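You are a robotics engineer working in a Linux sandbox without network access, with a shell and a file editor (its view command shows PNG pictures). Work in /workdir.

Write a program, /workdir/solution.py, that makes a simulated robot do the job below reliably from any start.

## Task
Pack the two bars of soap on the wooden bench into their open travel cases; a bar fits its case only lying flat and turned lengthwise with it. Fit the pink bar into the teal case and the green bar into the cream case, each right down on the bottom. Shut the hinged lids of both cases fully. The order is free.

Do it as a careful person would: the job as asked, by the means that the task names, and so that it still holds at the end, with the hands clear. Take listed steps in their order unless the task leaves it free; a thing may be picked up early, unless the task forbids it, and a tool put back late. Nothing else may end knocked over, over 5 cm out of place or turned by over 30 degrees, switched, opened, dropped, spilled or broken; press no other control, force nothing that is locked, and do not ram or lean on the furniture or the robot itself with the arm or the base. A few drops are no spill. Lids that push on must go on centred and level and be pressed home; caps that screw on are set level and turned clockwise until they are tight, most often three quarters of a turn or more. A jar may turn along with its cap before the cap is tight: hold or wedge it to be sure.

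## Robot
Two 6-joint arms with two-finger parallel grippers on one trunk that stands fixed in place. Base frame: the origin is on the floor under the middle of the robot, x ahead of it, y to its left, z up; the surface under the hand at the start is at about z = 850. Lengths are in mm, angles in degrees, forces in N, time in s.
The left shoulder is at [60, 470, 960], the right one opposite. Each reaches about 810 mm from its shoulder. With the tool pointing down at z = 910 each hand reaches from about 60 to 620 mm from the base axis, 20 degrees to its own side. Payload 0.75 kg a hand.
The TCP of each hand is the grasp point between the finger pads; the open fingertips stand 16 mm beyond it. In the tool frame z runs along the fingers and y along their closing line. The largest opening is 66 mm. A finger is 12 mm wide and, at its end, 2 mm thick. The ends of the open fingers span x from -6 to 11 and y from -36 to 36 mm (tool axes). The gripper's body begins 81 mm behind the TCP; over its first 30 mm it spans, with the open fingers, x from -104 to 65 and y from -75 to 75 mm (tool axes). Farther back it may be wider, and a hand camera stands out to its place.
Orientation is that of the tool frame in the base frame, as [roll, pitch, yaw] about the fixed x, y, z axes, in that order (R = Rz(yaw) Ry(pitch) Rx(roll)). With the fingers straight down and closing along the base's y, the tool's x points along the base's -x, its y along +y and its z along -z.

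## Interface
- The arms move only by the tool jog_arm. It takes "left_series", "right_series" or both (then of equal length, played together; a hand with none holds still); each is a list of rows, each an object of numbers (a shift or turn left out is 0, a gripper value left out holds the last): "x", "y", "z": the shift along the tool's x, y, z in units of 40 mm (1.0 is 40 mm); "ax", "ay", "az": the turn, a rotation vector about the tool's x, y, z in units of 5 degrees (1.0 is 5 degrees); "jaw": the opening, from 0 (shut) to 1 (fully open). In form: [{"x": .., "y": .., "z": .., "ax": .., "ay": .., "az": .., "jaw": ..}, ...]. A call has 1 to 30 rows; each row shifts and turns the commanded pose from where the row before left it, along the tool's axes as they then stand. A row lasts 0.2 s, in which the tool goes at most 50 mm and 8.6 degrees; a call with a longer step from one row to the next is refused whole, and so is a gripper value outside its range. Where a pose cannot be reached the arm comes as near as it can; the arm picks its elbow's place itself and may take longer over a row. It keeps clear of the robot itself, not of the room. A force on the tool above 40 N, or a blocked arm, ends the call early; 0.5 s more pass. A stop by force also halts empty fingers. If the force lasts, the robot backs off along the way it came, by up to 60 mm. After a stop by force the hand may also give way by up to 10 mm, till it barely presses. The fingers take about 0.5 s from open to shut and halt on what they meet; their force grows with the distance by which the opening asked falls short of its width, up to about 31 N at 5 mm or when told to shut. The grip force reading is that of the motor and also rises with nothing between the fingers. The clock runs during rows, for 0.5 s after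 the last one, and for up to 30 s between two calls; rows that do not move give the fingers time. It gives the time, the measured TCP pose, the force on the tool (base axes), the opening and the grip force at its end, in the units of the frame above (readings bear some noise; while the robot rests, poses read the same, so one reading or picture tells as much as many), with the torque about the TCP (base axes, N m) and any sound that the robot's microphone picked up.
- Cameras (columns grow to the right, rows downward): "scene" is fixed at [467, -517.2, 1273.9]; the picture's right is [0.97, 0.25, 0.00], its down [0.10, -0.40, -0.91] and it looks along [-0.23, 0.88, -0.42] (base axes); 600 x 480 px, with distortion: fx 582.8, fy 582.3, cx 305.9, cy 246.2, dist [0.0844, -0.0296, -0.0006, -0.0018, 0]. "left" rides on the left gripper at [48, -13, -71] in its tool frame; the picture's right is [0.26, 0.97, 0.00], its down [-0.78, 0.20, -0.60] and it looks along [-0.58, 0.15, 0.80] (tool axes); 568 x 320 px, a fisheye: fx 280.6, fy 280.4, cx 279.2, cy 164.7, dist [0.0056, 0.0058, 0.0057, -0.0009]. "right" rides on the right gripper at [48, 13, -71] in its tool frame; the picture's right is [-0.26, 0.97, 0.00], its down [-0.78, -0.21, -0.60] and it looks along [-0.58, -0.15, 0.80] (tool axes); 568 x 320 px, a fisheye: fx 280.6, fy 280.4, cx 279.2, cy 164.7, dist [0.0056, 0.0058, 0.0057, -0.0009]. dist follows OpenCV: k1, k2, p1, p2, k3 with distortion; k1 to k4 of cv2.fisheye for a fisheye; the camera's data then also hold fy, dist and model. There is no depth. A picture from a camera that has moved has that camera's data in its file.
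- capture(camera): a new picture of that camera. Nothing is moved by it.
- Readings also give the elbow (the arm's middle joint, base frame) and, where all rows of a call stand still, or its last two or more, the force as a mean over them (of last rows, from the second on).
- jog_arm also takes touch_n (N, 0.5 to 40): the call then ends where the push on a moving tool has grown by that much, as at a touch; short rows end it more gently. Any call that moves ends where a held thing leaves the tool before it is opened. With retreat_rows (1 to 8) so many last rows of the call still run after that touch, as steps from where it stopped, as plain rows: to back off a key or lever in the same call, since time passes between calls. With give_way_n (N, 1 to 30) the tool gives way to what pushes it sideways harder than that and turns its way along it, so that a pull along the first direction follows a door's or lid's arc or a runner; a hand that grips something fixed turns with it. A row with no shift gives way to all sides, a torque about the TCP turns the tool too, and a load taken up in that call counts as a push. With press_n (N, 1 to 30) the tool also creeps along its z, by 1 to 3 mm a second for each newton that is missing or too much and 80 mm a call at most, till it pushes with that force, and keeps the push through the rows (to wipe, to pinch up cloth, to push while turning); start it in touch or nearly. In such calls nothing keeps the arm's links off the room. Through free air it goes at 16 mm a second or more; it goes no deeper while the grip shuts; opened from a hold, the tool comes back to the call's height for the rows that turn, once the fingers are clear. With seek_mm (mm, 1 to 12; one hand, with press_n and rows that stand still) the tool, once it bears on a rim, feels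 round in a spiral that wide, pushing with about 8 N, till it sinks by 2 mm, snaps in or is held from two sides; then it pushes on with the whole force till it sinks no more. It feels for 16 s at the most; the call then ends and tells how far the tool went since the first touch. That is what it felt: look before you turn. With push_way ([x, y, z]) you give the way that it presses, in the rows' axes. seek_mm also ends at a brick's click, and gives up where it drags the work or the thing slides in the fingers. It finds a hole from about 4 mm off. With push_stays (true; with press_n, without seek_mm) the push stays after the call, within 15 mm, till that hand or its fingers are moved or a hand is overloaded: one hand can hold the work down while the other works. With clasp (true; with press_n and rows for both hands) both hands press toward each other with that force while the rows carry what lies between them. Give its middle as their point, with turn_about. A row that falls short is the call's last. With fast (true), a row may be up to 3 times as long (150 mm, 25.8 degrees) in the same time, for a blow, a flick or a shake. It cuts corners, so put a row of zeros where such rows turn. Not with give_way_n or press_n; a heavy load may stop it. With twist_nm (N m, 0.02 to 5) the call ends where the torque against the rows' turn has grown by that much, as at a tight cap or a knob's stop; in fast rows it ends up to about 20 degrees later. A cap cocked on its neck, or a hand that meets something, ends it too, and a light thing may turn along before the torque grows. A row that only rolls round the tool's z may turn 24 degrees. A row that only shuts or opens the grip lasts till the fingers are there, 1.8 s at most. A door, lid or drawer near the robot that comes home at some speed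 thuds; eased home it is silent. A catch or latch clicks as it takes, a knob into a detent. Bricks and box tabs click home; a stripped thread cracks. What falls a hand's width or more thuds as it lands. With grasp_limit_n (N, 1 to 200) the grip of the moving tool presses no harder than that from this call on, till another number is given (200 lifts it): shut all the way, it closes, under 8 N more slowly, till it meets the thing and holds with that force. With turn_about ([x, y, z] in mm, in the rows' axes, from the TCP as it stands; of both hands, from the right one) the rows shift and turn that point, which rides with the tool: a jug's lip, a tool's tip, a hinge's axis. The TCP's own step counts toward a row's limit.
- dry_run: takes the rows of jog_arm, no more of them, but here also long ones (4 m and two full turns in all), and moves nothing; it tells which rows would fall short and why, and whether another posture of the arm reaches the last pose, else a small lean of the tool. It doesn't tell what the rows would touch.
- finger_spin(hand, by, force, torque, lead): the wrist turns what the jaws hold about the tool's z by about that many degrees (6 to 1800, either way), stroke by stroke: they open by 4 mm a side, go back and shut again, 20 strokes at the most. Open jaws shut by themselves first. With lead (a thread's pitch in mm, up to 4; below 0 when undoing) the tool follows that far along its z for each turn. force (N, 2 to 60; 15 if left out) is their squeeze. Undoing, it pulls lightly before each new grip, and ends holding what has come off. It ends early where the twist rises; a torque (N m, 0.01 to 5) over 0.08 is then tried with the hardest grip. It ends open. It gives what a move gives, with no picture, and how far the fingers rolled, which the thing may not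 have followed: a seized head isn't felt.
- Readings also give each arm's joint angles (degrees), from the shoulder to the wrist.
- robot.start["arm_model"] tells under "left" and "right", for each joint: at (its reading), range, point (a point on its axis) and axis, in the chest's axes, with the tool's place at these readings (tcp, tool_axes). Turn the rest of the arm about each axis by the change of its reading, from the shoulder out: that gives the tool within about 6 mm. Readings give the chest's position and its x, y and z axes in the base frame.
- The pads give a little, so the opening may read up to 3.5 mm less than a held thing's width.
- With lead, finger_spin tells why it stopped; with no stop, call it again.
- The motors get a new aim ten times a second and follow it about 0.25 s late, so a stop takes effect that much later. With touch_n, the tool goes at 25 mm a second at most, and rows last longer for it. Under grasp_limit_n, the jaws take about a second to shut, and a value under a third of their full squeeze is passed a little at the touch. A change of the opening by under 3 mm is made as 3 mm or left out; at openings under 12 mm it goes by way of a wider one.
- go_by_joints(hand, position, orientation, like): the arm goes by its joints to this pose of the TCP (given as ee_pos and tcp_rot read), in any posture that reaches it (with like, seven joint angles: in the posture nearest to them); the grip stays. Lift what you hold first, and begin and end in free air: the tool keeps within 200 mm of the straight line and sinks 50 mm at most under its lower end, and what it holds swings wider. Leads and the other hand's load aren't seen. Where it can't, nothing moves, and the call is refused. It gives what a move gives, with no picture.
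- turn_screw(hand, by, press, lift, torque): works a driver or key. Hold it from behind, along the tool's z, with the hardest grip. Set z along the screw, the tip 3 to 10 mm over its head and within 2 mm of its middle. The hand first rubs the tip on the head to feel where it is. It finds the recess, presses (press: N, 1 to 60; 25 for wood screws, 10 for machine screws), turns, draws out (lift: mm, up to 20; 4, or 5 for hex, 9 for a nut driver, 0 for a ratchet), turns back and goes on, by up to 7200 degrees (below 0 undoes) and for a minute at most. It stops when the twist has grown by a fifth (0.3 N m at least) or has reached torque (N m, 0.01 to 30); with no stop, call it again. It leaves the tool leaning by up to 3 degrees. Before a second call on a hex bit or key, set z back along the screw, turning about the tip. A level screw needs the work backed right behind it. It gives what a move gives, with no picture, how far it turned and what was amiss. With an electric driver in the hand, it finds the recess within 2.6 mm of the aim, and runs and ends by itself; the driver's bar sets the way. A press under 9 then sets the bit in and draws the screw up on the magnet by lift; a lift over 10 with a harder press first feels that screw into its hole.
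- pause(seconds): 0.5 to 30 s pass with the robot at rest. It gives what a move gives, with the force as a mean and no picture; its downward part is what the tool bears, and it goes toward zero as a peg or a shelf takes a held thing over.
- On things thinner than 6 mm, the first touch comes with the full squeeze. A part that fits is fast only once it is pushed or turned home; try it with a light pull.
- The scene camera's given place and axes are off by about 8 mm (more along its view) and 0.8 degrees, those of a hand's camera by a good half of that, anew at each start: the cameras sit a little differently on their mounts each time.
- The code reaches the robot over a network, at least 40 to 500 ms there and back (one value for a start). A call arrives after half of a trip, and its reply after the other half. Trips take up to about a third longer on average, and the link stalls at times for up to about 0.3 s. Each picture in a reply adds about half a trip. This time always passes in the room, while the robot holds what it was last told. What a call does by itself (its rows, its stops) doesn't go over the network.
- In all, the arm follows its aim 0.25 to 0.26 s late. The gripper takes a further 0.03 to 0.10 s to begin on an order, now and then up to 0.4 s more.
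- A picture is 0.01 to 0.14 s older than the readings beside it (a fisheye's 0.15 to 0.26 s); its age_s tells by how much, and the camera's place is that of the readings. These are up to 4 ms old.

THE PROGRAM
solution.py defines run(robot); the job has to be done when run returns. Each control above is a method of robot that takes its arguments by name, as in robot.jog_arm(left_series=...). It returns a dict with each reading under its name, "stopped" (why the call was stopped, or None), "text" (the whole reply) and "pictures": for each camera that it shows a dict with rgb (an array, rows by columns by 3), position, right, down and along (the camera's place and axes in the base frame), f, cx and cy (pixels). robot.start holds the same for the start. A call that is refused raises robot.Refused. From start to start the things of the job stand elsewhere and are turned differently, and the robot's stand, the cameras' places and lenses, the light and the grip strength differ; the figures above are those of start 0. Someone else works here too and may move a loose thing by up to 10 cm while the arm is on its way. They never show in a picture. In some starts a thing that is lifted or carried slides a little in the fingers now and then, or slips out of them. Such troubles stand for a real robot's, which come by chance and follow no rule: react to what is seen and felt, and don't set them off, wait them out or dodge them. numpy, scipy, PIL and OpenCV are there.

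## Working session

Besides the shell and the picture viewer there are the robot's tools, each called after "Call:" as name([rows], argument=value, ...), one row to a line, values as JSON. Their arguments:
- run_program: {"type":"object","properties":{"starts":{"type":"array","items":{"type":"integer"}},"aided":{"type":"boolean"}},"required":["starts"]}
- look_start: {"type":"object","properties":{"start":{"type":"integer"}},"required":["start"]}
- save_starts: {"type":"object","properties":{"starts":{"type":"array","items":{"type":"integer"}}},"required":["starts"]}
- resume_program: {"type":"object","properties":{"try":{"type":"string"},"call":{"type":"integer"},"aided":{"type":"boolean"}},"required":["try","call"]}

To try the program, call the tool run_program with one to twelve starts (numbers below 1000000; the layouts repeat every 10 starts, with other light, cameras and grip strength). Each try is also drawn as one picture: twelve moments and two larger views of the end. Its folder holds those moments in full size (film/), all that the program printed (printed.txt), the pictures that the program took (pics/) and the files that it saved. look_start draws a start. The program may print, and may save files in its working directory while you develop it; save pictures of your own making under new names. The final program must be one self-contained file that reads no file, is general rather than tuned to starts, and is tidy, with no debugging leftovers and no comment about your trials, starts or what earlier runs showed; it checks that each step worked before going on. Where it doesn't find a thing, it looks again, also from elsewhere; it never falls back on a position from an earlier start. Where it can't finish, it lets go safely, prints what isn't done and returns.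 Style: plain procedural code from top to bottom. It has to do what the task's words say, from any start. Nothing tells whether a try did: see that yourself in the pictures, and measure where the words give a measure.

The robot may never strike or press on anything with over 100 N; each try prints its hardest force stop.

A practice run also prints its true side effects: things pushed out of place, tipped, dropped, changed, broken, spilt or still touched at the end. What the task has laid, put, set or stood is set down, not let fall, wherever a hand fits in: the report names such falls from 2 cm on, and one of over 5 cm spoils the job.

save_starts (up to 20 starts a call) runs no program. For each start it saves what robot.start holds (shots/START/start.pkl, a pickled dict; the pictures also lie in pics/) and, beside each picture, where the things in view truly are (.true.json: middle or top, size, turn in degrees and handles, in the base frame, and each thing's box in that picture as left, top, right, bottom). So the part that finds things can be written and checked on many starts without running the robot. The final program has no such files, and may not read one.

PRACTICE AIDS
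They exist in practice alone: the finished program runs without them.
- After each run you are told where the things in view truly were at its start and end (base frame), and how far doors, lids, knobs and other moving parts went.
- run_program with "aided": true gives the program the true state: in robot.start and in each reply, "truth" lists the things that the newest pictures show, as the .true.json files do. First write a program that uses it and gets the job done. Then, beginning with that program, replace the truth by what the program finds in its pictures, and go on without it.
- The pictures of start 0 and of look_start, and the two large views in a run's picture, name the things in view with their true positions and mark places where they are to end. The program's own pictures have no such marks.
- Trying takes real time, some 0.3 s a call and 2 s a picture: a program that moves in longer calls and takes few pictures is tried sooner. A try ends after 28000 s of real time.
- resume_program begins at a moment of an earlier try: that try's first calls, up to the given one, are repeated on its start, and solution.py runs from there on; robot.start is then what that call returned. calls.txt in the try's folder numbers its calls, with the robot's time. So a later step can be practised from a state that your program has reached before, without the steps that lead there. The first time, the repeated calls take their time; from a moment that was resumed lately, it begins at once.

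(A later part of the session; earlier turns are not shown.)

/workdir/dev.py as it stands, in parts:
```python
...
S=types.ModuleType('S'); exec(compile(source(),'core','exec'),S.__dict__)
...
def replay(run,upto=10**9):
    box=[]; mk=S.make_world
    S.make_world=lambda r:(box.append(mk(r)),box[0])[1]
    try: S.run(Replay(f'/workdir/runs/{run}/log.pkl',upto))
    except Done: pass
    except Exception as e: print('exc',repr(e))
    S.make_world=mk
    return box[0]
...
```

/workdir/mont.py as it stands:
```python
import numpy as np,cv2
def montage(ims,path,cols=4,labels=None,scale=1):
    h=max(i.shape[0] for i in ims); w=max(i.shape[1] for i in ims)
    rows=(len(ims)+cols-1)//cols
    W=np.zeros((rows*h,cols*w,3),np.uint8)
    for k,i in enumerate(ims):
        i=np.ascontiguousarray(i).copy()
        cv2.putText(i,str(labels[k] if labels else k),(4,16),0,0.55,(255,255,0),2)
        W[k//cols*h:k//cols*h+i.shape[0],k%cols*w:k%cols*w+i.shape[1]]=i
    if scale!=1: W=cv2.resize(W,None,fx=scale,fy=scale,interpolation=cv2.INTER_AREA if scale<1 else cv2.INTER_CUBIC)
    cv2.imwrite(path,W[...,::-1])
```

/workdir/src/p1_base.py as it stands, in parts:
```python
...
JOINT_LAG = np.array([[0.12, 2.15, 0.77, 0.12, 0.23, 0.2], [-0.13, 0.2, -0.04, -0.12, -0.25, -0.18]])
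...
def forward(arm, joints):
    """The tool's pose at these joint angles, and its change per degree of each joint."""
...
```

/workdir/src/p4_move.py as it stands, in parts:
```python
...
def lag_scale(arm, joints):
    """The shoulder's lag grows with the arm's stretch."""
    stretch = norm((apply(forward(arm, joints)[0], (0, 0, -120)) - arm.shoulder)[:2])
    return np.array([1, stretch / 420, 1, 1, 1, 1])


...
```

```bash
cd /workdir && cat src/dbg.py dev.py mo.py rp.py show_truth.py
```

```text
# ======== development wrapper
import pickle as _pk, time as _tm, traceback as _tb
_LOG=[]; _W=[None]; _DEPTH=[0]; _N=[0,0]; _OBS=[]
np.set_printoptions(suppress=True,linewidth=220,precision=1)
def _p(*a): print(' '*_DEPTH[0]+' '.join(str(x) for x in a))
def _s(v):
    if isinstance(v,SimpleNamespace): return getattr(v,'name',None) or getattr(v,'hand',None) or ('' if hasattr(v,'robot') else str({k:_s(x) for k,x in vars(v).items()}))
    if isinstance(v,np.ndarray): return str(v[:3,3])+'y%.0f'%yaw_of(v) if v.shape==(4,4) else str(v)
    if isinstance(v,(list,tuple)): return '['+','.join(_s(x) for x in v)+']' if len(v)<7 else '[..]'
    return '%.1f'%v if isinstance(v,float) else str(v)
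def _wrap(name,quiet=False):
    if name not in globals(): return
    f=globals()[name]
    def g(*a,**k):
        if not quiet: _p(name,*[_s(x) for x in a[1:]],*['%s=%s'%(n,_s(x)) for n,x in k.items()]); _DEPTH[0]+=1
        r=f(*a,**k)
        if not quiet: _DEPTH[0]-=1; _p('=',name,_s(r))
        elif name in('move','travel'): _p(name,_s(a[2]),'->',r,'miss',miss(a[0],a[1],a[2]),'F',np.array(_LOG[-1][2].get(a[1].hand+'_force',[0])),'#%d'%_N[0])
        else: _p(name,*[_s(x) for x in a[1:]],'->',_s(r),'gap',a[1].gap if hasattr(a[1],'gap') else '')
        return r
    globals()[name]=g
for _n in 'survey pick place shut pack seat relay locate set_down inspect press_lid is_seated plan_transfer look_at_thing'.split(): _wrap(_n)
for _n in 'move travel set_gap anchor_aim'.split(): _wrap(_n,True)
_track,_search,_observe,_make_world,_run,_make_view=track,search,observe,make_world,run,make_view
_V=[None]
def make_view(arm,picture): _V[0]=_make_view(arm,picture); return _V[0]
def track(world,view,thing):
    r=_track(world,view,thing)
    if r.in_view>.1: _OBS.append('%s %.2f/%.2f/%.1f%s'%(thing.name[:5],r.in_view,r.support,r.surprise,'' if convincing(thing,r) else '!'))
    return r
def search(world,view,thing):
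    r=_search(world,view,thing); _OBS.append('SEARCH %s %s'%(thing.name[:5],_s(own_pose(thing,world.state)) if r else 'no')); return r
def observe(world,arm):
    _OBS.clear(); r=_observe(world,arm)
    held=''
    if arm.load: h=own_pose(arm.load,world.state); held='held %s %s gap %.1f'%(apply(h,(0,0,13))-GRIP_POINT,np.degrees([np.arcsin(h[2,1]),np.arcsin(h[2,0]),np.arcsin(h[1,0])]),arm.gap)
    lids=' '.join('lid%.1f'%lid_angle(t,world.state) for t in r if t.is_case)
    _p('obs%d'%_N[1],' | '.join(_OBS),held,lids)
    v=_V[0]; im=cv2.resize(v.picture['rgb'],None,fx=1.5,fy=1.5,interpolation=cv2.INTER_CUBIC)
    for t in world.things.values():
        if t.anchor is not None and t.holder in(None,arm):
            for _,px,_ in outlines(v,t,world.state):
                for q in px[::2]: cv2.circle(im,tuple(np.int32(np.clip((q+.5)*1.5,-99,9999)).tolist()),1,(0,0,255) if t in r else (255,0,0),-1)
    cv2.imwrite('o%03d.jpg'%_N[1],im[...,::-1]); _N[1]+=1
    return r
def make_world(robot): _W[0]=_make_world(robot); return _W[0]
class _Robot:
    def __init__(s,r): s._r=r; s.start=r.start; s.Refused=r.Refused
    def __getattr__(s,n):
        def f(**k):
            try: r=getattr(s._r,n)(**k)
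            except s.Refused as e: _p('REFUSED',n,e); _LOG.append((n,k,{'refused':str(e)})); raise
            _N[0]+=1; _LOG.append((n,k,r))
            if r.get('stopped'): _p('STOPPED #%d'%_N[0],r['stopped'])
            for key in r:
                if 'sound' in key or 'heard' in key: _p('SOUND #%d'%_N[0],r[key])
            return r
        return f
def run(robot):
    _LOG.clear(); _N[:]=[0,0]; _DEPTH[0]=0; _LOG.append(('start',{},robot.start))
    import sys,io
    out=sys.stdout; sys.stdout=open('trace.txt','w'); t=_tm.process_time()
    try: _run(_Robot(robot))
    except Exception: _p('CRASH',_tb.format_exc())
    w=_W[0]
    for th in w.things.values():
        if th.anchor is not None: _p('END',th.name,_s(own_pose(th,w.state)),'%.1f'%lid_angle(th,w.state))
    for a in w.arms: _p('END',a.hand,w.state[a.slots])
    _p('cpu %.0f calls %d clock %s'%(_tm.process_time()-t,_N[0],[l[2].get('clock') for l in _LOG if 'clock' in l[2]][-1]))
    sys.stdout.close(); sys.stdout=out
    for l in open('trace.txt'):
        if any(k in l for k in('CRASH','Error','Not done','Done')): print(l.strip())
    _pk.dump(_LOG,open('log.pkl','wb'))
import sys,types,pickle,json,glob,os,time,copy
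import numpy as np,cv2
from mont import montage
np.set_printoptions(suppress=True,linewidth=200,precision=2)
def source(): return ''.join(open(f).read() for f in sorted(glob.glob('/workdir/src/p*.py')))
S=types.ModuleType('S'); exec(compile(source(),'core','exec'),S.__dict__)
def world_of(start):
    return S.make_world(types.SimpleNamespace(start=start))
def true_things(things):
    seen={(t['name'],tuple(t['centre'])):t for t in things if 'centre' in t}.values()
    bars=sorted([t for t in seen if t['name']=='soap bar'],key=lambda t:t['centre'][1])
    cases=sorted([t for t in seen if t['name']=='soap case'],key=lambda t:t['centre'][1])
    return dict(zip(('green bar','pink bar','cream case','teal case'),bars+cases))
def layout(s):
    th=[]
    for k in range(s%10,60,10):
        for c in('scene','left','right'): th+=json.load(open(f'/workdir/shots/{k}/pics/000_{c}.true.json'))['things']
    return {n:S.frame((*t['centre'][:2],850),(0,0,t['yaw'])) for n,t in true_things(th).items()}
def draw(w,view,things=None,state=None,scale=2,edges=False,gamma=1):
    state=w.state if state is None else state
    im=cv2.resize((255*(view.picture['rgb']/255.)**gamma).astype(np.uint8),None,fx=scale,fy=scale,interpolation=cv2.INTER_CUBIC)
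    for t in things or [w.fingers]+[t for t in w.things.values() if t.anchor is not None and t.holder in(None,view.arm)]:
        if edges:
            e=S.match_edges(view,t,state,S.hidden_from(w,view,t),3)
            for p,n,o in zip(e.pixels,e.normals,e.offsets):
                c=(255,0,0) if not abs(o)<1.2 else (0,0,255)
                q=p+n*(o if np.isfinite(o) else 0); cv2.circle(im,tuple(np.int32((q+.5)*scale).tolist()),1,c,-1)
        else:
            for _,px,_ in S.outlines(view,t,state):
                for p in px: cv2.circle(im,tuple(np.int32((p+.5)*scale).tolist()),1,(255,0,0),-1)
    return im
class Done(BaseException): pass
class Replay:
    "plays a log back call by call"
    class Refused(Exception): pass
    def __init__(s,path,upto=10**9):
        s.log=pickle.load(open(path,'rb')); s.start=s.log[0][2]; s.i=0; s.upto=upto
    def __getattr__(s,n):
        def f(**k):
            s.i+=1
            if s.i>=len(s.log) or s.i>s.upto or s.log[s.i][0]!=n: raise Done()
            return s.log[s.i][2]
        return f
def replay(run,upto=10**9):
    box=[]; mk=S.make_world
    S.make_world=lambda r:(box.append(mk(r)),box[0])[1]
    try: S.run(Replay(f'/workdir/runs/{run}/log.pkl',upto))
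    except Done: pass
    except Exception as e: print('exc',repr(e))
    S.make_world=mk
    return box[0]
def true_world(s,L=None):
    w=world_of(pickle.load(open(f'/workdir/shots/{s}/start.pkl','rb')))
    for n,T in (L or layout(s)).items(): S.set_thing(w,w.things[n],T,np.zeros(7),125.3*w.things[n].is_case)
    return w
import sys,cv2,glob
from mont import montage
d=sys.argv[1]; ids=[int(a) for a in sys.argv[2].split(',')]; cols=int(sys.argv[3]) if len(sys.argv)>3 else 2; sc=float(sys.argv[4]) if len(sys.argv)>4 else 1
montage([cv2.imread(f'runs/{d}/o{i:03d}.jpg')[...,::-1] for i in ids],'pics/m.png',cols,ids,sc)
# replays a run's log through the present code, with the trace printed
from dev import *
run=sys.argv[1]; upto=int(sys.argv[2]) if len(sys.argv)>2 else 10**9
D=types.ModuleType('D'); exec(compile(source()+open('/workdir/src/dbg.py').read(),'core','exec'),D.__dict__)
os.makedirs('/workdir/runs/replay',exist_ok=True); os.chdir('/workdir/runs/replay')
R=Replay(f'/workdir/runs/{run}/log.pkl',upto); D._LOG.append(('start',{},R.start))
try: D._run(D._Robot(R))
except Done: pass
w=D._W[0]
import json,pickle,sys
for s in range(20):
    d=pickle.load(open(f'shots/{s}/start.pkl','rb'))
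    print('==',s,d['left_ee_pos'],d['left_tcp_rot'],d['right_ee_pos'],d['right_tcp_rot'],d['chest position'], d['pictures']['scene']['position'],d['pictures']['scene']['along'],d['pictures']['scene']['f'])
    seen={}
    for c in ['scene','left','right']:
        for t in json.load(open(f'shots/{s}/pics/000_{c}.true.json'))['things']:
            t.pop('box',None)
            seen[json.dumps(t)]=t
    for t in seen.values():
        if 'soap' in t['name'] and 'top' not in t: print('   ',t['name'],t.get('centre'),t.get('size',''),t.get('yaw',''),t.get('pivot',''),t.get('axis',''),t.get('now',''),t.get('handles',''))
    print('    others',[(t['name'],t.get('centre')) for t in seen.values() if 'soap' not in t['name'] and 'tablet'!=t['name'][-6:]])
```

```bash
cd /workdir && ls runs runs/009* | head -80 && cat runs/009*/trace.txt | head -150
```

```text
runs:
002_start0
003_start0
004_start2
004_start6
007_start2
008_start2
009_start2
replay

runs/009_start2:
calls.txt
film
film.png
log.pkl
o000.jpg
o001.jpg
o002.jpg
o003.jpg
o004.jpg
o005.jpg
o006.jpg
o007.jpg
o008.jpg
o009.jpg
o010.jpg
o011.jpg
o012.jpg
o013.jpg
o014.jpg
o015.jpg
o016.jpg
o017.jpg
o018.jpg
o019.jpg
o020.jpg
o021.jpg
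o022.jpg
o023.jpg
o024.jpg
o025.jpg
o026.jpg
o027.jpg
o028.jpg
o029.jpg
o030.jpg
o031.jpg
o032.jpg
o033.jpg
o034.jpg
pics
printed.txt
solution.py
trace.txt
survey right
 anchor_aim left -> None gap 65.9
 travel [ 293.5  449.7 1096.7]y175 -> True miss [-0.2  0.9  0.3] F [11.5 -1.8  6.6] #2
 anchor_aim right -> None gap 65.9
 travel [ 244.7 -351.2 1115.9]y-156 -> True miss [-0.4  0.2 -0.5] F [7.9 5.9 6.1] #4
 obs0 SEARCH pink  no | SEARCH teal  no | SEARCH green no | SEARCH cream no  
 travel [ 261.3 -215.8 1115.9]y-134 -> True miss [-1.1 -0.7  0.8] F [ -7.4 -10.8  -9.9] #6
 obs1 SEARCH pink  no | SEARCH teal  no | SEARCH green [ 331.4 -135.9  850. ]y104 | SEARCH cream [ 417.5 -101.9  850. ]y-8  lid124.8
 travel [ 275.4  -84.8 1115.9]y-123 -> True miss [ 0.7  0.8 -1.8] F [ -8.7 -18.2 -13.9] #8
 obs2 SEARCH pink  no | SEARCH teal  [332.8  81.9 850. ]y97 | green 0.75/1.00/2.7 | cream 1.00/0.95/1.8  lid125.1 lid124.3
= survey None
survey left
 travel [ 293.5 -449.7 1096.7]y-175 -> True miss [ 0.8 -1.6  0.1] F [8.5 1.7 5.5] #10
 travel [ 244.7  351.2 1115.9]y156 -> True miss [-1.6  0.9 -0. ] F [ -6.6   5.6 -10.3] #11
 obs3 SEARCH pink  [282.2 257.  850. ]y83 | teal  0.37/0.68/2.2  lid124.5
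 travel [ 261.3  215.8 1115.9]y134 -> True miss [ 0.6 -1.4 -0.6] F [-7.8 11.2 -8.9] #13
 obs4 pink  0.69/1.00/1.8 | teal  0.46/1.00/1.6 | cream 0.89/0.67/3.1  lid125.4 lid124.7
 travel [ 275.4   84.8 1115.9]y123 -> True miss [ 0.6  1.2 -2.2] F [ -9.7  18.7 -14.4] #15
 obs5 teal  0.98/0.99/2.2 | green 0.53/1.00/0.5 | cream 1.00/0.89/2.5  lid125.2 lid125.3
= survey None
plan_transfer pink bar teal case
= plan_transfer {'cost': '0.0', 'arm': 'left', 'pitch': '0', 'turn': '180'}
look_at_thing left teal case 200 orientation=[325.3  68.2 894.7]y101
 travel [291.1 107.9 981.6]y101 -> True miss [-0.5 -0.8 -2.1] F [ 2.  -4.7  7.2] #17
 obs6 teal  0.85/0.95/2.3 | green 1.00/1.00/1.2 | cream 1.00/0.79/2.0  lid125.1 lid125.6
= look_at_thing True
pick left pink bar 0
 look_at_thing left pink bar 190 orientation=[289.2 269.7 876.2]y83
  travel [284.3 311.5 960.7]y83 -> True miss [ 0.3  0.  -2.1] F [10.1 -8.   1.4] #19
  obs7 pink  1.00/1.00/0.6 | teal  0.73/0.95/1.6  lid125.0
 = look_at_thing True
 move [289.3 269.  921.2]y83 -> True miss [-1.   1.4 -1.9] F [2.1 0.7 3.3] #22
 travel [289.3 269.  921.2]y83 -> True miss [-1.   1.4 -1.9] F [2.1 0.7 3.3] #22
 obs8 pink  0.94/1.00/1.8 | teal  0.45/0.98/0.7  lid125.0
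 travel [288.6 269.  904.2]y83 -> True miss [-1.7 -0.8  0.6] F [ 2.3 -1.9  6.9] #24
 obs9 pink  0.90/1.00/1.4 | teal  0.35/0.91/0.7  lid124.9
 move [288.4 268.9 898.2]y83 -> True miss [-0.7  0.4 -0.8] F [ 1.  -2.2  6.6] #26
 move [288.4 268.9 876.2]y83 -> True miss [ 0.5  0.9 -0.5] F [ 9.2 -8.7 -2.4] #28
 set_gap left 0 -> True gap 49.1
 obs10 pink  0.83/0.99/0.7 | teal  0.18/0.87/0.3 held [-0.8  0.1 -1. ] [ 0.2 -0.4 -0.1] gap 49.1 lid124.9
 move [288.4 268.9 921.2]y83 -> True miss [ 2.3 -1.1  0.3] F [ 2.1  0.2 -9.1] #31
 obs11 pink  0.82/1.00/0.6 | teal  0.51/1.00/0.5 held [-0.8  0.  -1.1] [ 0.4 -0.4  0.1] gap 49.1 lid125.0
= pick True
place left pink bar teal case
 STOPPED #33 stopped in row 7 (left hand): the held thing left the tool; the commanded pose is now the measured one
 travel [393.6  81.1 920.1]y101 -> False miss [-34.2 164.3   0.3] F [ 0.4 -0.2 -0.3] #33
 obs12 pink  0.56/0.00/0.0! held [-0.8  0.  -1.1] [ 0.4 -0.4  0.1] gap 0.0 
 anchor_aim left -> None gap 0.0
 move [354.4  73.4 920.1]y101 -> True miss [-0.9 -0.9  1.3] F [ 1.5 -1.9 -5.6] #38
 travel [354.4  73.4 920.1]y101 -> True miss [-0.9 -0.9  1.3] F [ 1.5 -1.9 -5.6] #38
 obs13 pink  0.56/0.00/0.0! | teal  0.33/0.90/1.1 held [-0.8  0.  -1.1] [ 0.4 -0.4  0.1] gap 0.0 lid125.0
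 travel [325.1  67.4 920.1]y101 -> True miss [ 1.7 -0.5  1.7] F [ 13.1 -18.1   0.6] #40
 obs14 pink  0.46/0.20/2.9! | teal  0.46/0.77/1.5 held [-0.8  0.  -1.1] [ 0.4 -0.4  0.1] gap 0.0 lid124.8
 move [325.   67.4 910.7]y101 -> True miss [-0.1  0.   0.7] F [-0.2  0.6  3.7] #42
 obs15 pink  0.50/0.17/1.7! | teal  0.45/0.81/0.9 held [-0.8  0.  -1.1] [ 0.4 -0.4  0.1] gap 0.0 lid124.8
 move [324.9  67.5 894.7]y101 -> True miss [-0.  -0.2  0.7] F [ 2.4 -3.7  6.1] #44
 obs16 pink  0.47/0.20/0.9! | teal  0.35/0.90/1.6 held [-0.8 -0.  -1.1] [ 0.5 -0.4  0.1] gap 0.0 lid124.8
 set_gap left 54 -> True gap 52.3
 obs17 teal  0.26/0.95/2.1 | green 0.35/0.65/0.4! | SEARCH green no | cream 0.34/0.75/2.9  lid124.8 lid125.8
 move [324.9  67.5 920.1]y101 -> True miss [-0.9  0.9 -2.1] F [-0.4  0.6 -9.5] #48
 set_gap left 66.0 -> True gap 53.4
 look_at_thing left teal case 200
  travel [277.8  97.6 981.6]y122 -> True miss [0.4 0.4 0.3] F [ 10.5 -14.7  -0.6] #50
  obs18 teal  0.73/0.08/3.7! | SEARCH teal  no | cream 1.00/0.68/2.0  lid125.6
 = look_at_thing False
= place False
plan_transfer green bar cream case
= plan_transfer {'cost': '8.6', 'arm': 'right', 'pitch': '0', 'turn': '0'}
travel [ 293.5  449.7 1096.7]y175 -> True miss [ 0.9 -1.1  0.2] F [  2.1  -2.6 -10.3] #52
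look_at_thing right cream case 200 orientation=[ 410.2 -103.   894.7]y177
 move [366.3 -74.3 981.6]y177 -> True miss [-0.3 -0.8 -3.7] F [16.1 19.8  2.5] #54
 travel [366.3 -74.3 981.6]y177 -> True miss [-0.3 -0.8 -3.7] F [16.1 19.8  2.5] #54
 obs19 SEARCH teal  no | green 0.55/1.00/0.6 | cream 0.82/1.00/2.4  lid125.4
= look_at_thing True
pick right green bar 0
 look_at_thing right green bar 190 orientation=[ 302.4 -132.6  876.2]y-71
  travel [ 306.6 -174.5  960.7]y-71 -> True miss [1.6 0.3 0.6] F [ 9.  13.3  1.7] #56
  obs20 SEARCH teal  no | green 1.00/1.00/0.7 | cream 0.47/0.91/1.7  lid125.4
 = look_at_thing True
 travel [ 302.7 -132.2  921.2]y-71 -> True miss [-0.9 -0.8  0.1] F [ -6.9 -11.6   0.9] #58
 obs21 SEARCH teal  no | green 0.91/1.00/0.8 | cream 0.42/0.87/1.0  lid125.3
 travel [ 302.8 -132.1  904.2]y-71 -> True miss [-1.5 -1.7 -0.4] F [2.4 1.6 6.2] #60
 obs22 SEARCH teal  no | green 0.95/1.00/1.2 | cream 0.33/0.84/1.3  lid125.3
 move [ 302.9 -132.1  898.2]y-71 -> True miss [-0.1  0.9 -1. ] F [ 0.3 -0.6  5. ] #62
 move [ 302.9 -132.1  876.2]y-71 -> True miss [-0.3  1.2  0.8] F [0.6 1.8 5.6] #63
 set_gap right 0 -> True gap 49.1
 obs23 green 0.77/1.00/0.6 | SEARCH teal  no | cream 0.20/0.76/1.4 held [ 0.8 -0.1  0.2] [-0.   0.4 -0.1] gap 49.1 lid125.3
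 move [ 302.9 -132.1  921.2]y-71 -> True miss [ 1.6  1.2 -1. ] F [ 0.3  0.4 -9.8] #66
 obs24 green 0.78/1.00/1.4 | SEARCH teal  no | cream 0.44/0.93/1.0 held [ 0.5 -0.2  4.1] [-0.  -0.3 -0.2] gap 49.1 lid125.3
= pick True
place right green bar cream case
 travel [ 407.6 -171.3  925.3]y177 -> True miss [-0.2 -0.9  0.6] F [-13.  -11.3  -3.6] #68
 obs25 green 0.77/0.99/0.4 | SEARCH teal  no | cream 0.26/0.74/1.3 held [ 0.7 -0.2  3.8] [ 0.2  0.  -0.4] gap 49.1 lid125.3
 travel [ 410.5 -131.1  925. ]y177 -> True miss [-0.1 -0.1 -0.9] F [-12.1 -13.9  -4.5] #70
 obs26 green 0.78/0.92/0.4 | SEARCH teal  no | cream 0.21/0.63/0.8 held [ 0.7 -0.3  3.9] [-0.1 -0.2 -0.2] gap 49.1 lid125.3
 travel [ 412.3 -100.9  925.1]y177 -> True miss [-0.9 -0.4  0.3] F [-12.7 -16.5  -4.8] #72
 obs27 green 0.77/0.84/0.3 | SEARCH teal  no | cream 0.33/0.68/2.3 held [ 0.7 -0.3  3.8] [-0.3 -0.2 -0.3] gap 49.1 lid125.2
 move [ 411.7 -101.4  910.7]y177 -> True miss [ 0.2  0.  -1.2] F [2.3 2.4 4.6] #77
 obs28 green 0.78/0.97/0.3 | SEARCH teal  no | cream 0.23/0.85/1.1 held [ 0.7 -0.2  3.8] [-0.2  0.  -0.4] gap 49.1 lid125.2
 move [ 411.7 -101.4  894.7]y177 -> True miss [-0.7 -0.5 -0.8] F [16.9 17.3 -2.7] #82
 obs29 green 0.78/0.90/0.4 | SEARCH teal  no | cream 0.25/0.87/9.5! | SEARCH cream no held [ 0.7 -0.2  3.6] [-0.1 -0.  -0.3] gap 49.1 
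 set_gap right 54 -> True gap 49.9
 obs30 SEARCH teal  no | cream 0.26/0.22/8.8! | SEARCH cream no  
 move [ 411.7 -101.4  925. ]y177 -> True miss [ 0.2 -0.2 -2. ] F [ 0.6  0.5 -9.5] #86
 set_gap right 66.0 -> True gap 65.9
 look_at_thing right cream case 200
  travel [ 372.  -110.1  981.6]y-132 -> True miss [-0.3  0.2  2.8] F [13.  12.5  0.6] #88
  obs31 SEARCH teal  no | cream 0.93/0.92/9.1! | SEARCH cream [ 405.3 -120.   850. ]y3  lid129.3
 = look_at_thing True
= place True
shut cream case
 travel [ 293.5 -449.7 1096.7]y-175 -> True miss [ 1.1 -1.3  1.9] F [ 4.5  1.9 -1.9] #90
 look_at_thing left cream case 190 orientation=[0. 0. 0.]y173
  travel [376.7 -77.9 972.7]y121 -> False miss [-84.1 524.1 124.4] F [ 2.  -0.5 -0.5] #90
  SOUND #91 thud
  travel [349.  -31.6 925.8]y121 -> True miss [-1.3  0.5 -0.8] F [-8.7 14.2  0.7] #91
  obs32 SEARCH teal  no | cream 0.89/0.60/2.5! | SEARCH cream no  
 = look_at_thing False
 set_gap left 0 -> True gap 0.0
 travel [397.4 -13.1 966.6]y173 -> True miss [ 0.9  0.7 -0.1] F [-9.5 11.2 -0.2] #94
 move [397.4 -13.1 921.6]y173 -> True miss [-0.3 -0.5  0.2] F [-10.6  13.7  -1.8] #96
 SOUND #105 click
 move [ 404.2 -134.1  901.4]y173 -> False miss [ 0.4 -2.4  4.4] F [  7.7 -11.4   9.3] #107
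 move [ 404.2 -134.1  898.4]y173 -> False miss [ 1.2 -3.4  7.1] F [ 10.8 -20.6  12.3] #108
 move [ 404.2 -134.1  895.4]y173 -> False miss [ 1.4 -3.6 10.2] F [  4.7 -10.6  11. ] #109
 move [ 404.2 -134.1  891.4]y173 -> False miss [ 2.  -4.2 14.3] F [-6.9 11.2  6.7] #110
 move [ 404.2 -134.1  928.4]y173 -> True miss [-0.7 -1.   1.1] F [ 17.8 -31.6   0.1] #113
 set_gap left 66.0 -> True gap 65.9
 look_at_thing left cream case 190 swing=30
  travel [ 367.9 -110.   972.7]y150 -> False miss [ 40.5 -35.5 -40.5] F [ 1.  -2.2 -5.8] #114
  travel [359.5 -95.7 966.5]y151 -> False miss [ 47.4 -47.2 -34. ] F [ 1.  -2.2 -5.8] #114
  travel [351.8 -82.6 957.4]y152 -> True miss [0.2 0.5 1.3] F [ 2.3 -1.9 -6.2] #115
  obs33 SEARCH teal  no | cream 1.00/1.00/1.8  lid-0.7
 = look_at_thing True
 look_at_thing left cream case 190 swing=-30
  travel [398.4 -86.1 972.7]y90 -> False miss [-46.2  -2.5 -14.4] F [0] #116
  travel [390.1 -72.  964.7]y90 -> False miss [-39.3 -14.1  -6.2] F [0] #116
  travel [382.6 -59.2 954.1]y89 -> True miss [ 0.1 -0.4  0.8] F [ 12.6 -20.3   1.1] #117
  obs34 SEARCH teal  no | cream 1.00/0.98/0.4  lid-0.8
 = look_at_thing True
= shut True
travel [ 293.5  449.7 1096.7]y175 -> True miss [ 0.4 -0.1 -3.2] F [ 2.6 -1.5 -7.2] #119
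END pink bar [324.2  70.1 854. ]y101 0.0
END green bar [ 407.5 -101.5  854. ]y-3 0.0
END cream case [ 408.7 -123.5  850. ]y4 -0.8
END left [ 1.2  0.1  0.7 -3.1 -0.1  2.7 -0.7 -0.3  2.9 -1.8  0.8 -1.1 -0.   0.7 -0. ]
END right [-0.6 -0.5  0.2  1.1  2.9 -5.2  0.9  0.2 -1.9  3.1 -2.7  4.2  0.  -0.  -0.2]
cpu 11 calls 119 clock 207.2
```

View /workdir/start0/pics/000_scene.png

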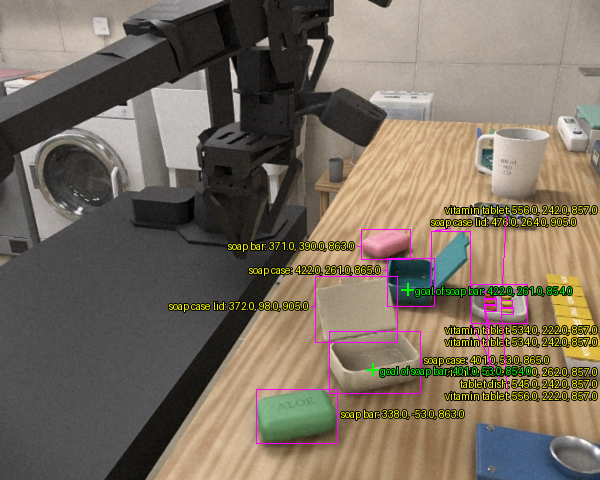

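```bash
cd /workdir && cat > a9.py <<'EOF'
from dev import *
import sys
run=sys.argv[1]
od=S.drive
def drive(world,arm,path,learn=True):
    j0=arm.joints.copy(); lag0=arm.lag.copy()
    r=od(world,arm,path,learn)
    want=path[-1]-j0; err=arm.joints-path[-1]
    e=S.forward(arm,arm.joints)[0][:3,3]-S.forward(arm,path[-1])[0][:3,3]
    print('#%3d'%world.robot.i,arm.hand[0],'want',' '.join('%6.2f'%v for v in want),'| err',' '.join('%5.2f'%v for v in err),'| xyz',' '.join('%4.1f'%v for v in e),'| lag',' '.join('%5.2f'%v for v in lag0[arm.rising,range(6)]),len(path))
    return r
S.drive=drive
replay(run)
EOF
python3 a9.py 009_start2
```

```text
#  2 l want -46.60 -38.28  33.84  -0.06   3.69 -51.58 | err -0.02 -0.25  0.14 -0.20 -0.19 -0.07 | xyz -0.3  0.8  0.3 | lag  0.12  2.15 -0.04  0.12 -0.25  0.20 15
#  4 r want -17.54 -32.85  21.41  -0.08  10.89 -42.05 | err  0.21 -0.12  0.19 -0.12 -0.16  0.50 | xyz -0.4  0.2 -0.5 | lag  0.12  2.15 -0.04  0.12 -0.25  0.20 10
#  6 r want  18.66  19.60 -18.14   0.11  -1.37  -3.23 | err  0.00 -0.14  0.00  0.11  0.23 -0.36 | xyz -1.0 -0.7  0.8 | lag -0.13  0.20  0.77 -0.12 -0.41  0.70 7
#  8 r want   9.35  25.27 -33.69  -2.13   6.87  -1.35 | err -0.12  0.01  0.34  0.22 -0.47 -0.15 | xyz  0.7  0.8 -1.8 | lag -0.13  0.02  0.77  0.00 -0.18  0.34 7
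# 10 r want -55.65 -41.78  52.85   0.11 -11.82   1.26 | err -0.22  0.20 -0.17 -0.22  0.06 -0.17 | xyz  0.8 -1.6  0.1 | lag  0.33  1.92  0.15 -0.01  0.23  0.19 17
# 11 l want  27.80  -1.89  -2.22   0.21   4.41   8.52 | err  0.00 -0.26  0.20  0.02  0.16  0.12 | xyz -1.5  0.9 -0.0 | lag -0.13  0.20  0.77 -0.12 -0.44 -0.18 6
# 13 l want  19.25  20.14 -17.96   1.93  -3.33  -6.08 | err  0.25  0.25 -0.16 -0.28 -0.11  0.21 | xyz  0.5 -1.4 -0.6 | lag -0.13 -0.31  0.97 -0.10  0.23  0.13 8
# 15 l want   6.89  24.86 -33.40   1.72   9.02  -1.61 | err -0.22 -0.10  0.60  0.16 -0.22 -0.32 | xyz  0.7  1.1 -2.2 | lag  0.12  0.01  0.81 -0.38 -0.28  0.33 7
# 17 l want  -3.20  -4.50  32.27  -0.04 -28.03 -25.41 | err  0.12  0.49 -0.30 -0.02  0.28  0.30 | xyz -0.4 -0.9 -2.1 | lag  0.10 -0.09  0.10 -0.08  0.12  0.01 7
# 19 l want -22.03 -27.76  37.67  -0.30 -10.45 -40.11 | err -0.18  0.25  0.17  0.18 -0.34 -0.25 | xyz  0.4  0.1 -2.0 | lag  0.22  1.69 -0.20 -0.11  0.40  0.31 10
# 21 l want   6.22   8.71  -1.46  -0.33  -7.19   6.20 | err -0.09 -0.56 -0.25 -0.08 -0.12 -0.12 | xyz  2.2 -0.9  4.2 | lag -0.10  0.39  1.37  0.08  0.05 -0.06 4
# 22 l want   0.09   0.56   0.25   0.08   0.12   0.12 | err -0.02  0.37 -0.02 -0.09  0.37  0.01 | xyz -0.9  1.2 -1.9 | lag -0.19 -0.38 -0.03 -0.23 -0.50 -0.18 2
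# 24 l want   0.13   1.34   1.63  -0.01  -3.70   0.11 | err  0.31  0.07 -0.22  0.01  0.55  0.20 | xyz -1.6 -0.9  0.6 | lag -0.20  0.13 -0.05 -0.32 -0.07 -0.17 2
# 26 l want  -0.27   0.61   0.71  -0.05  -1.69  -0.14 | err -0.01 -0.17  0.39  0.09 -0.43  0.05 | xyz -0.7  0.4 -0.8 | lag  0.04  0.23 -0.26 -0.00  0.48  0.06 2
# 27 l want   0.01   2.81   1.49  -0.09  -4.09  -0.05 | err -0.24  0.14 -0.15  0.15 -0.12 -0.49 | xyz  1.5 -0.1 -0.1 | lag  0.03 -0.01  0.13  0.09  0.06  0.11 5
# 28 l want   0.24  -0.14   0.15  -0.15   0.12   0.49 | err -0.23  0.11 -0.02  0.07  0.05 -0.33 | xyz  0.5  0.9 -0.5 | lag  0.10  2.07 -0.02  0.24 -0.12  0.03 2
# 31 l want   0.24  -5.10  -4.22  -0.06   9.18   0.34 | err  0.08  0.29 -0.40 -0.33 -0.07  0.37 | xyz  2.2 -1.1  0.3 | lag -0.12  2.22  1.12  0.31 -0.07 -0.30 7
# 33 l want   7.72  37.29 -54.94   0.93  17.76  25.36 | err -12.16 -25.73 40.44 -0.59 -14.79 -25.84 | xyz -35.7 162.4  0.2 | lag -0.04  0.18  0.73 -0.31 -0.15  0.06 20
# 36 l want  16.20  21.76 -33.62   0.59  11.90  29.84 | err -0.17 -0.46 -0.05  0.31  0.07 -0.38 | xyz  0.5 -0.0  4.3 | lag -0.04  2.62 -0.04 -0.31 -0.07  0.06 18
# 37 l want   0.17   0.46   0.05  -0.31  -0.07   0.38 | err  0.11  0.30  0.22  0.06  0.10  0.44 | xyz -1.9  0.6 -3.7 | lag -0.21  0.18 -0.09 -0.01 -0.00 -0.32 2
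# 38 l want  -0.11  -0.30  -0.22  -0.06  -0.10  -0.44 | err  0.12 -0.05 -0.16  0.06  0.17  0.37 | xyz -0.9 -0.9  1.3 | lag -0.21  2.23  0.73  0.04  0.10 -0.38 2
# 40 l want   3.06  -2.46   4.24  -0.10  -1.71   2.81 | err -0.09 -0.05 -0.26 -0.09  0.00 -0.39 | xyz  1.6 -0.4  1.7 | lag -0.10  2.18  0.13  0.11  0.27  0.12 3
# 42 l want   0.06   0.56   1.30   0.11  -1.52   0.39 | err  0.06 -0.10  0.03 -0.13  0.01  0.24 | xyz -0.1  0.1  0.7 | lag -0.19  0.44 -0.13  0.01  0.27 -0.26 4
# 44 l want  -0.05   1.09   1.52   0.13  -2.57  -0.23 | err  0.05 -0.04 -0.07 -0.08  0.07  0.18 | xyz -0.1 -0.2  0.6 | lag -0.09  0.35 -0.10 -0.12  0.28 -0.01 6
# 48 l want   0.00  -1.54  -2.66  -0.15   4.22  -0.10 | err -0.03  0.14  0.19  0.13  0.02 -0.07 | xyz -0.8  0.8 -2.2 | lag -0.04  2.14  0.56  0.01 -0.15  0.16 5
# 50 l want   3.27 -12.33   7.39  -0.65   5.22  23.92 | err -0.04  0.08 -0.17 -0.06  0.25  0.01 | xyz  0.4  0.3  0.2 | lag -0.14  2.27 -0.18  0.14 -0.13 -0.02 5
# 52 l want -54.59 -38.55  21.45  -0.14  16.89  -1.26 | err  0.39  0.03 -0.06 -0.15 -0.21  0.08 | xyz  0.8 -1.2  0.1 | lag -0.07  2.35  0.76  0.08  0.12  0.09 17
# 53 r want  47.98  52.34 -43.18   0.70  -9.63  55.88 | err -0.08  0.76 -0.32  0.48  0.55 -0.29 | xyz -1.1  0.1 -5.2 | lag -0.25  0.04  1.11 -0.23 -0.65 -0.18 19
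# 54 r want   0.08  -0.77   0.32  -0.48  -0.55   0.29 | err -0.06  0.05  0.62  0.09 -0.44  0.35 | xyz -0.3 -0.8 -3.7 | lag -0.33  2.26 -0.02  0.22  0.29 -0.47 2
# 56 r want  -2.16 -22.40  36.93   0.11 -14.87 -115.20 | err -0.21  0.16 -0.34  0.11  0.12 -0.20 | xyz  1.6  0.3  0.6 | lag  0.11  2.30  0.56  0.25 -0.14  0.02 19
# 58 r want   4.38   7.90  -3.10  -0.23  -4.52   4.36 | err  0.05 -0.26  0.37 -0.02 -0.18 -0.26 | xyz -0.9 -0.8  0.1 | lag -0.40  0.67  0.80  0.31 -0.02 -0.12 4
# 60 r want  -0.02   1.53   1.20  -0.02  -2.64   0.26 | err -0.01 -0.13  0.28  0.11  0.20 -0.29 | xyz -1.4 -1.7 -0.5 | lag -0.35  0.41  0.22  0.28 -0.20 -0.39 2
# 62 r want  -0.02   0.57   0.31  -0.09  -1.22   0.21 | err  0.09  0.28 -0.22 -0.01  0.07  0.42 | xyz -0.1  0.9 -1.0 | lag -0.36  0.28  0.50  0.39  0.00 -0.68 2
# 63 r want  -0.09   1.63   1.98   0.01  -3.74  -0.42 | err  0.10  0.10 -0.34  0.07  0.30 -0.05 | xyz -0.2  1.2  0.8 | lag -0.10  0.57  0.28  0.38  0.07 -0.18 5
# 66 r want  -0.09  -3.81  -3.64  -0.02   7.46   0.05 | err -0.07  0.21 -0.10 -0.03 -0.41 -0.11 | xyz  1.6  1.1 -1.0 | lag -0.00  2.48  1.16  0.45 -0.10 -0.26 7
# 68 r want -13.66   7.22 -12.21   0.33   5.53  98.81 | err -0.02 -0.08  0.01 -0.10  0.19 -0.31 | xyz -0.2 -0.8  0.6 | lag -0.07  0.67  1.06  0.36 -0.51 -0.37 22
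# 70 r want   3.48   5.42  -8.77  -0.00   2.82   3.53 | err -0.00 -0.04  0.23  0.00 -0.25  0.29 | xyz -0.1 -0.2 -0.8 | lag -0.28  0.59  1.07  0.25 -0.32 -0.68 4
# 72 r want   2.33   5.19  -9.01  -0.03   4.31   2.18 | err  0.01 -0.18  0.24  0.08 -0.03  0.19 | xyz -0.8 -0.4  0.3 | lag -0.28  0.56  1.30  0.25 -0.57 -0.39 3
# 74 r want   0.01   0.88   1.56  -0.15  -2.45  -0.18 | err  0.04  0.13  0.52 -0.24 -0.30  0.18 | xyz -0.7 -1.4 -3.9 | lag -0.27  0.41 -0.05  0.42  0.37 -0.23 4
# 75 r want  -0.04  -0.13  -0.52   0.24   0.30  -0.18 | err  0.03 -0.58  0.22 -0.20 -0.01 -0.07 | xyz -0.0 -0.7  4.1 | lag -0.09  2.68  1.37  0.34 -0.60 -0.04 2
# 76 r want  -0.03   0.59  -0.22   0.20   0.01   0.07 | err -0.01 -0.03 -0.14 -0.05  0.27 -0.14 | xyz -0.0 -0.4  0.9 | lag -0.07  0.52  1.37  0.13 -0.61 -0.20 2
# 77 r want   0.01   0.03   0.14   0.05  -0.27   0.13 | err  0.02  0.07  0.11 -0.09 -0.21  0.21 | xyz  0.2  0.0 -1.2 | lag -0.08  0.50  0.47  0.09  0.07 -0.34 2
# 79 r want   0.03   0.62   1.83   0.01  -2.62  -0.21 | err -0.05  0.33 -0.73  0.01  0.71  0.23 | xyz  0.8  0.2  0.7 | lag -0.06  0.56  0.56 -0.00 -0.14 -0.12 5
# 80 r want   0.05  -0.33   0.73  -0.01  -0.71  -0.23 | err  0.00  0.26  0.41  0.22 -0.47 -0.16 | xyz -1.0  0.0 -4.4 | lag -0.23  2.21 -0.17  0.01  0.58  0.12 2
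# 81 r want  -0.00  -0.26  -0.41  -0.22   0.47   0.16 | err -0.04  0.17 -0.34  0.27  0.15 -0.24 | xyz  0.3  1.0  0.2 | lag -0.23  2.42  1.23  0.18 -0.34 -0.13 3
# 82 r want   0.04  -0.17   0.34  -0.27  -0.15   0.24 | err -0.04 -0.02  0.19  0.15 -0.03 -0.29 | xyz -0.7 -0.5 -0.8 | lag -0.27  2.56  0.24  0.45  0.11 -0.37 2
# 86 r want  -0.04  -1.25  -3.57   0.03   4.79   0.16 | err  0.07  0.08  0.24 -0.25 -0.32  0.32 | xyz  0.2 -0.2 -2.0 | lag -0.10  2.54  0.89  0.59 -0.19 -0.66 6
# 88 r want   2.70  -8.66   3.92   0.36   5.13 -48.21 | err  0.02 -0.30 -0.07  0.03  0.08  0.13 | xyz -0.3  0.1  2.9 | lag -0.31  2.61  0.43  0.23 -0.50 -0.05 9
# 90 r want -44.23 -47.07  34.85  -0.15  12.49  -1.52 | err  0.16  0.42 -0.68 -0.53  0.53 -0.14 | xyz  1.2 -1.1  1.8 | lag -0.03  2.35  1.13  0.34 -0.42  0.08 17
# 91 l want  55.05  48.01 -15.54  -1.67 -72.31   2.55 | err  0.11 -0.09  0.27 -0.19 -0.08  0.17 | xyz -1.3  0.5 -0.8 | lag -0.17  0.32  0.70 -0.20  0.35  0.17 23
# 94 l want  -6.70  -0.97  -6.78   8.77   8.08  32.12 | err -0.21  0.02 -0.02  0.50  0.07 -0.41 | xyz  1.0  0.7 -0.1 | lag  0.32  0.24  0.98 -0.39 -0.09 -0.01 8
# 95 l want   0.21   3.20   3.92   1.35  -7.13  -1.69 | err -0.09 -0.02  0.46  0.30 -0.05 -0.58 | xyz -0.8  1.9 -2.9 | lag -0.06  0.26 -0.35  0.11  0.27  0.34 5
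# 96 l want   0.09   0.02  -0.46  -0.29   0.05   0.58 | err  0.01 -0.00 -0.00  0.30 -0.06  0.19 | xyz -0.3 -0.5  0.2 | lag -0.15  0.25  0.96 -0.07 -0.02 -0.42 2
# 97 l want   1.77   2.42  -9.38  -4.25   6.76   5.05 | err  0.08  0.04 -0.22 -0.45  0.27  0.68 | xyz -0.0 -0.2  0.4 | lag -0.14  0.25  0.96  0.23 -0.07 -0.23 4
# 99 l want   1.98   5.98 -11.28  -2.38   5.08   3.44 | err -0.07  0.02  0.02  0.05  0.06  0.13 | xyz  0.4  0.6 -0.5 | lag -0.14  0.25  0.96  0.23 -0.07 -0.23 4
#101 l want   1.63   6.73 -10.43  -1.76   3.56   2.45 | err  0.07  0.07  0.12 -0.31 -0.10  0.53 | xyz -0.1  0.1 -1.5 | lag -0.14  0.25  0.96  0.23 -0.07 -0.23 4
#103 l want   0.90   5.77  -7.12  -0.63   1.26   0.92 | err -0.03  0.16 -0.25  0.28  0.21 -0.07 | xyz -0.1 -0.3 -0.5 | lag -0.14  0.25  0.96  0.23 -0.07 -0.23 4
#105 l want   0.36   2.71  -1.29  -0.61  -1.54   0.57 | err  0.01  0.07 -0.59  0.25  0.35 -0.09 | xyz -0.1 -1.2  2.8 | lag -0.14  0.25  0.96  0.23  0.21 -0.23 3
#107 l want  -0.01   0.03   0.78  -0.25  -0.65   0.09 | err  0.07  0.01 -0.58 -0.02 -0.05  0.09 | xyz  0.4 -2.2  4.4 | lag -0.14  0.25  0.12  0.23  0.21 -0.23 2
#108 l want  -0.07   0.15   0.85   0.02  -0.38  -0.08 | err  0.01 -0.13 -0.61  0.24 -0.36 -0.13 | xyz  1.1 -3.0  7.0 | lag  0.11  0.25  0.12  0.23  0.21 -0.24 2
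#109 l want  -0.01   0.29   0.88  -0.25  -0.08   0.14 | err  0.07 -0.32 -0.77 -0.10 -0.17  0.55 | xyz  1.3 -3.2 10.0 | lag  0.11  0.25  0.12  0.23  0.21 -0.23 2
#110 l want  -0.07   0.54   1.11   0.10  -0.40  -0.54 | err  0.13 -0.83 -0.25 -0.54 -0.88  0.69 | xyz  1.8 -3.6 14.0 | lag  0.11  0.25  0.12  0.40  0.21 -0.24 3
#111 l want  -0.13  -0.86  -3.67   0.61   6.49  -0.78 | err -0.04 -0.46  0.02 -0.02 -0.25 -0.06 | xyz  0.9 -0.4  5.9 | lag  0.11  2.41  0.96  0.40 -0.07 -0.24 3
#112 l want   0.04   0.45  -0.02   0.02   0.25   0.06 | err  0.07  0.05 -0.62 -0.38  0.30  0.18 | xyz  0.6 -0.9  3.3 | lag -0.14  0.25  0.98  0.38 -0.32 -0.23 2
#113 l want  -0.07  -0.05   0.62   0.38  -0.30  -0.18 | err  0.08  0.11 -0.40  0.05  0.26  0.22 | xyz -0.7 -1.0  1.1 | lag  0.07  2.10  0.12  0.01  0.21 -0.30 2
#115 l want   1.93  -4.02  -4.37  -0.58  28.45 -13.29 | err  0.06  0.09 -0.45 -0.29  0.50  0.47 | xyz  0.1  0.4  1.3 | lag -0.07  2.17  0.36  0.23 -0.02 -0.08 6
#117 l want  -4.04  -1.96   4.48   1.86  -2.75 -64.43 | err  0.09 -0.02 -0.10 -0.24  0.00  0.00 | xyz -0.0 -0.3  0.7 | lag  0.15  2.24 -0.29  0.05  0.47  0.39 11
#119 l want -53.65 -67.26  61.84  -0.14  25.57  31.15 | err -0.08 -0.19  0.75  0.12 -0.84 -0.23 | xyz  0.3 -0.1 -3.1 | lag  0.24  2.23  0.17 -0.18  0.35  0.39 24
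```

```bash
cd /workdir && python3 mo.py 009_start2 25,27,29,31 2 0.75
```

```text
(no output)
```

View /workdir/pics/m.png

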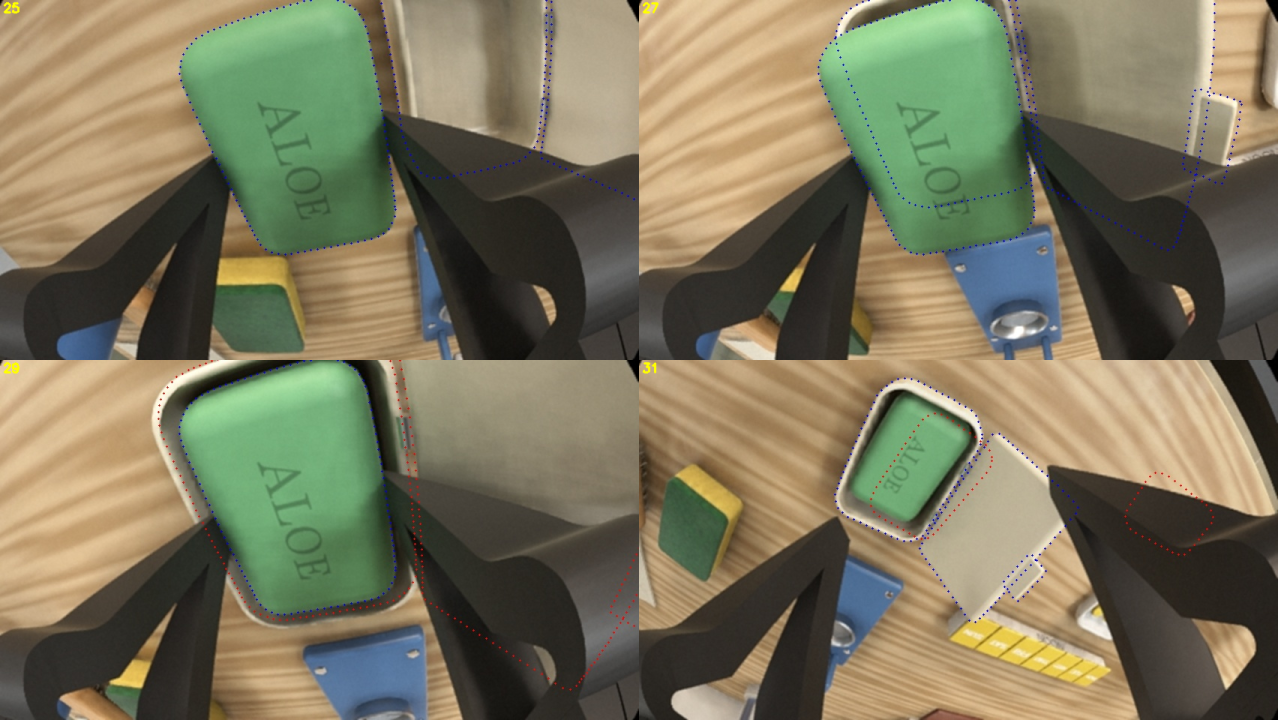

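```bash
cd /workdir && cat > a10.py <<'EOF'
from dev import *
od=S.drive; rec=[]
def drive(world,arm,path,learn=True):
    j0=arm.joints.copy(); lag0=arm.lag.copy()
    r=od(world,arm,path,learn)
    sc=S.lag_scale(arm,path[-1])
    if r and not 105<=world.robot.i<=110: rec.append((arm.hand,arm.rising.copy(),path[-1]-j0,lag0[arm.rising,range(6)]+(arm.joints-path[-1])/sc,sc,S.forward(arm,path[-1])[1][:3],arm.load is not None,world.robot.i))
    return r
S.drive=drive
replay('009_start2')
for thr in (0,0.3,0.8):
  for g in (0,0.2,0.35,0.5,0.7,1):
    lag={h:S.JOINT_LAG.copy() for h in('left','right')}; E=[];big=[]
    for h,ri,want,act,sc,J,ld,i in rec:
        e=act-lag[h][ri,range(6)]; E.append(J@(e*sc)); big.append(np.abs(want).max()>1)
        lag[h][ri,range(6)]+=g*e*(np.abs(want)>thr)
    E=np.array(E);big=np.array(big)
    print(thr,g,'big',np.sqrt((E[big]**2).mean(0)),np.abs(E[big]).max(0),'small',np.sqrt((E[~big]**2).mean(0)))
for h in('left','right'):
  for j in range(6):
    for d in(0,1):
        a=np.array([r[3][j] for r in rec if r[0]==h and r[1][j]==d and abs(r[2][j])>.8])
        if len(a): print(h,j,d,len(a),'%.2f %.2f'%(a.mean(),a.std()))
EOF
python3 a10.py
```

```text
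0 0 big [0.75 0.96 3.06] [1.81 2.47 7.  ] small [0.99 1.44 4.18]
0 0.2 big [0.68 0.62 1.89] [1.59 1.62 5.55] small [0.69 0.98 2.56]
0 0.35 big [0.69 0.56 1.68] [1.43 1.29 5.67] small [0.58 0.86 2.51]
0 0.5 big [0.73 0.57 1.65] [1.92 1.21 5.72] small [0.53 0.79 2.57]
0 0.7 big [0.82 0.64 1.74] [2.3  1.35 5.64] small [0.58 0.74 2.65]
0 1 big [0.97 0.82 1.95] [2.45 1.92 5.24] small [0.78 0.75 2.85]
0.3 0 big [0.75 0.96 3.06] [1.81 2.47 7.  ] small [0.99 1.44 4.18]
0.3 0.2 big [0.68 0.65 1.95] [1.55 1.75 5.59] small [0.83 0.97 2.58]
0.3 0.35 big [0.7  0.59 1.76] [1.41 1.42 5.74] small [0.84 0.88 2.51]
0.3 0.5 big [0.74 0.59 1.73] [1.61 1.25 5.71] small [0.86 0.82 2.59]
0.3 0.7 big [0.79 0.64 1.8 ] [2.06 1.34 5.63] small [0.89 0.75 2.69]
0.3 1 big [0.88 0.81 2.03] [2.53 1.92 5.23] small [0.94 0.72 2.73]
0.8 0 big [0.75 0.96 3.06] [1.81 2.47 7.  ] small [0.99 1.44 4.18]
0.8 0.2 big [0.73 0.67 2.22] [1.9  2.   5.57] small [0.95 0.95 2.79]
0.8 0.35 big [0.79 0.62 1.99] [1.95 1.79 5.77] small [0.95 0.86 2.58]
0.8 0.5 big [0.84 0.64 1.9 ] [2.02 1.67 5.71] small [0.95 0.85 2.58]
0.8 0.7 big [0.9  0.73 1.91] [2.23 1.59 5.63] small [0.95 0.87 2.69]
0.8 1 big [0.98 0.95 2.08] [2.55 2.26 5.23] small [0.93 0.94 2.9 ]
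left 0 0 7 0.17 0.09
left 0 1 13 -0.11 0.09
left 1 0 12 2.18 0.23
left 1 1 15 0.15 0.23
left 2 0 16 0.86 0.31
left 2 1 12 -0.13 0.15
left 3 0 3 -0.01 0.21
left 3 1 6 -0.11 0.28
left 4 0 14 0.20 0.18
left 4 1 15 -0.11 0.26
left 5 0 11 0.19 0.19
left 5 1 10 -0.09 0.26
right 0 0 5 0.08 0.16
right 0 1 7 -0.27 0.07
right 1 0 7 2.48 0.34
right 1 1 10 0.42 0.23
right 2 0 10 1.04 0.29
right 2 1 8 0.18 0.23
right 3 0 1 0.22 0.00
right 4 0 8 0.14 0.23
right 4 1 11 -0.38 0.22
right 5 0 7 0.16 0.27
right 5 1 5 -0.43 0.15
```

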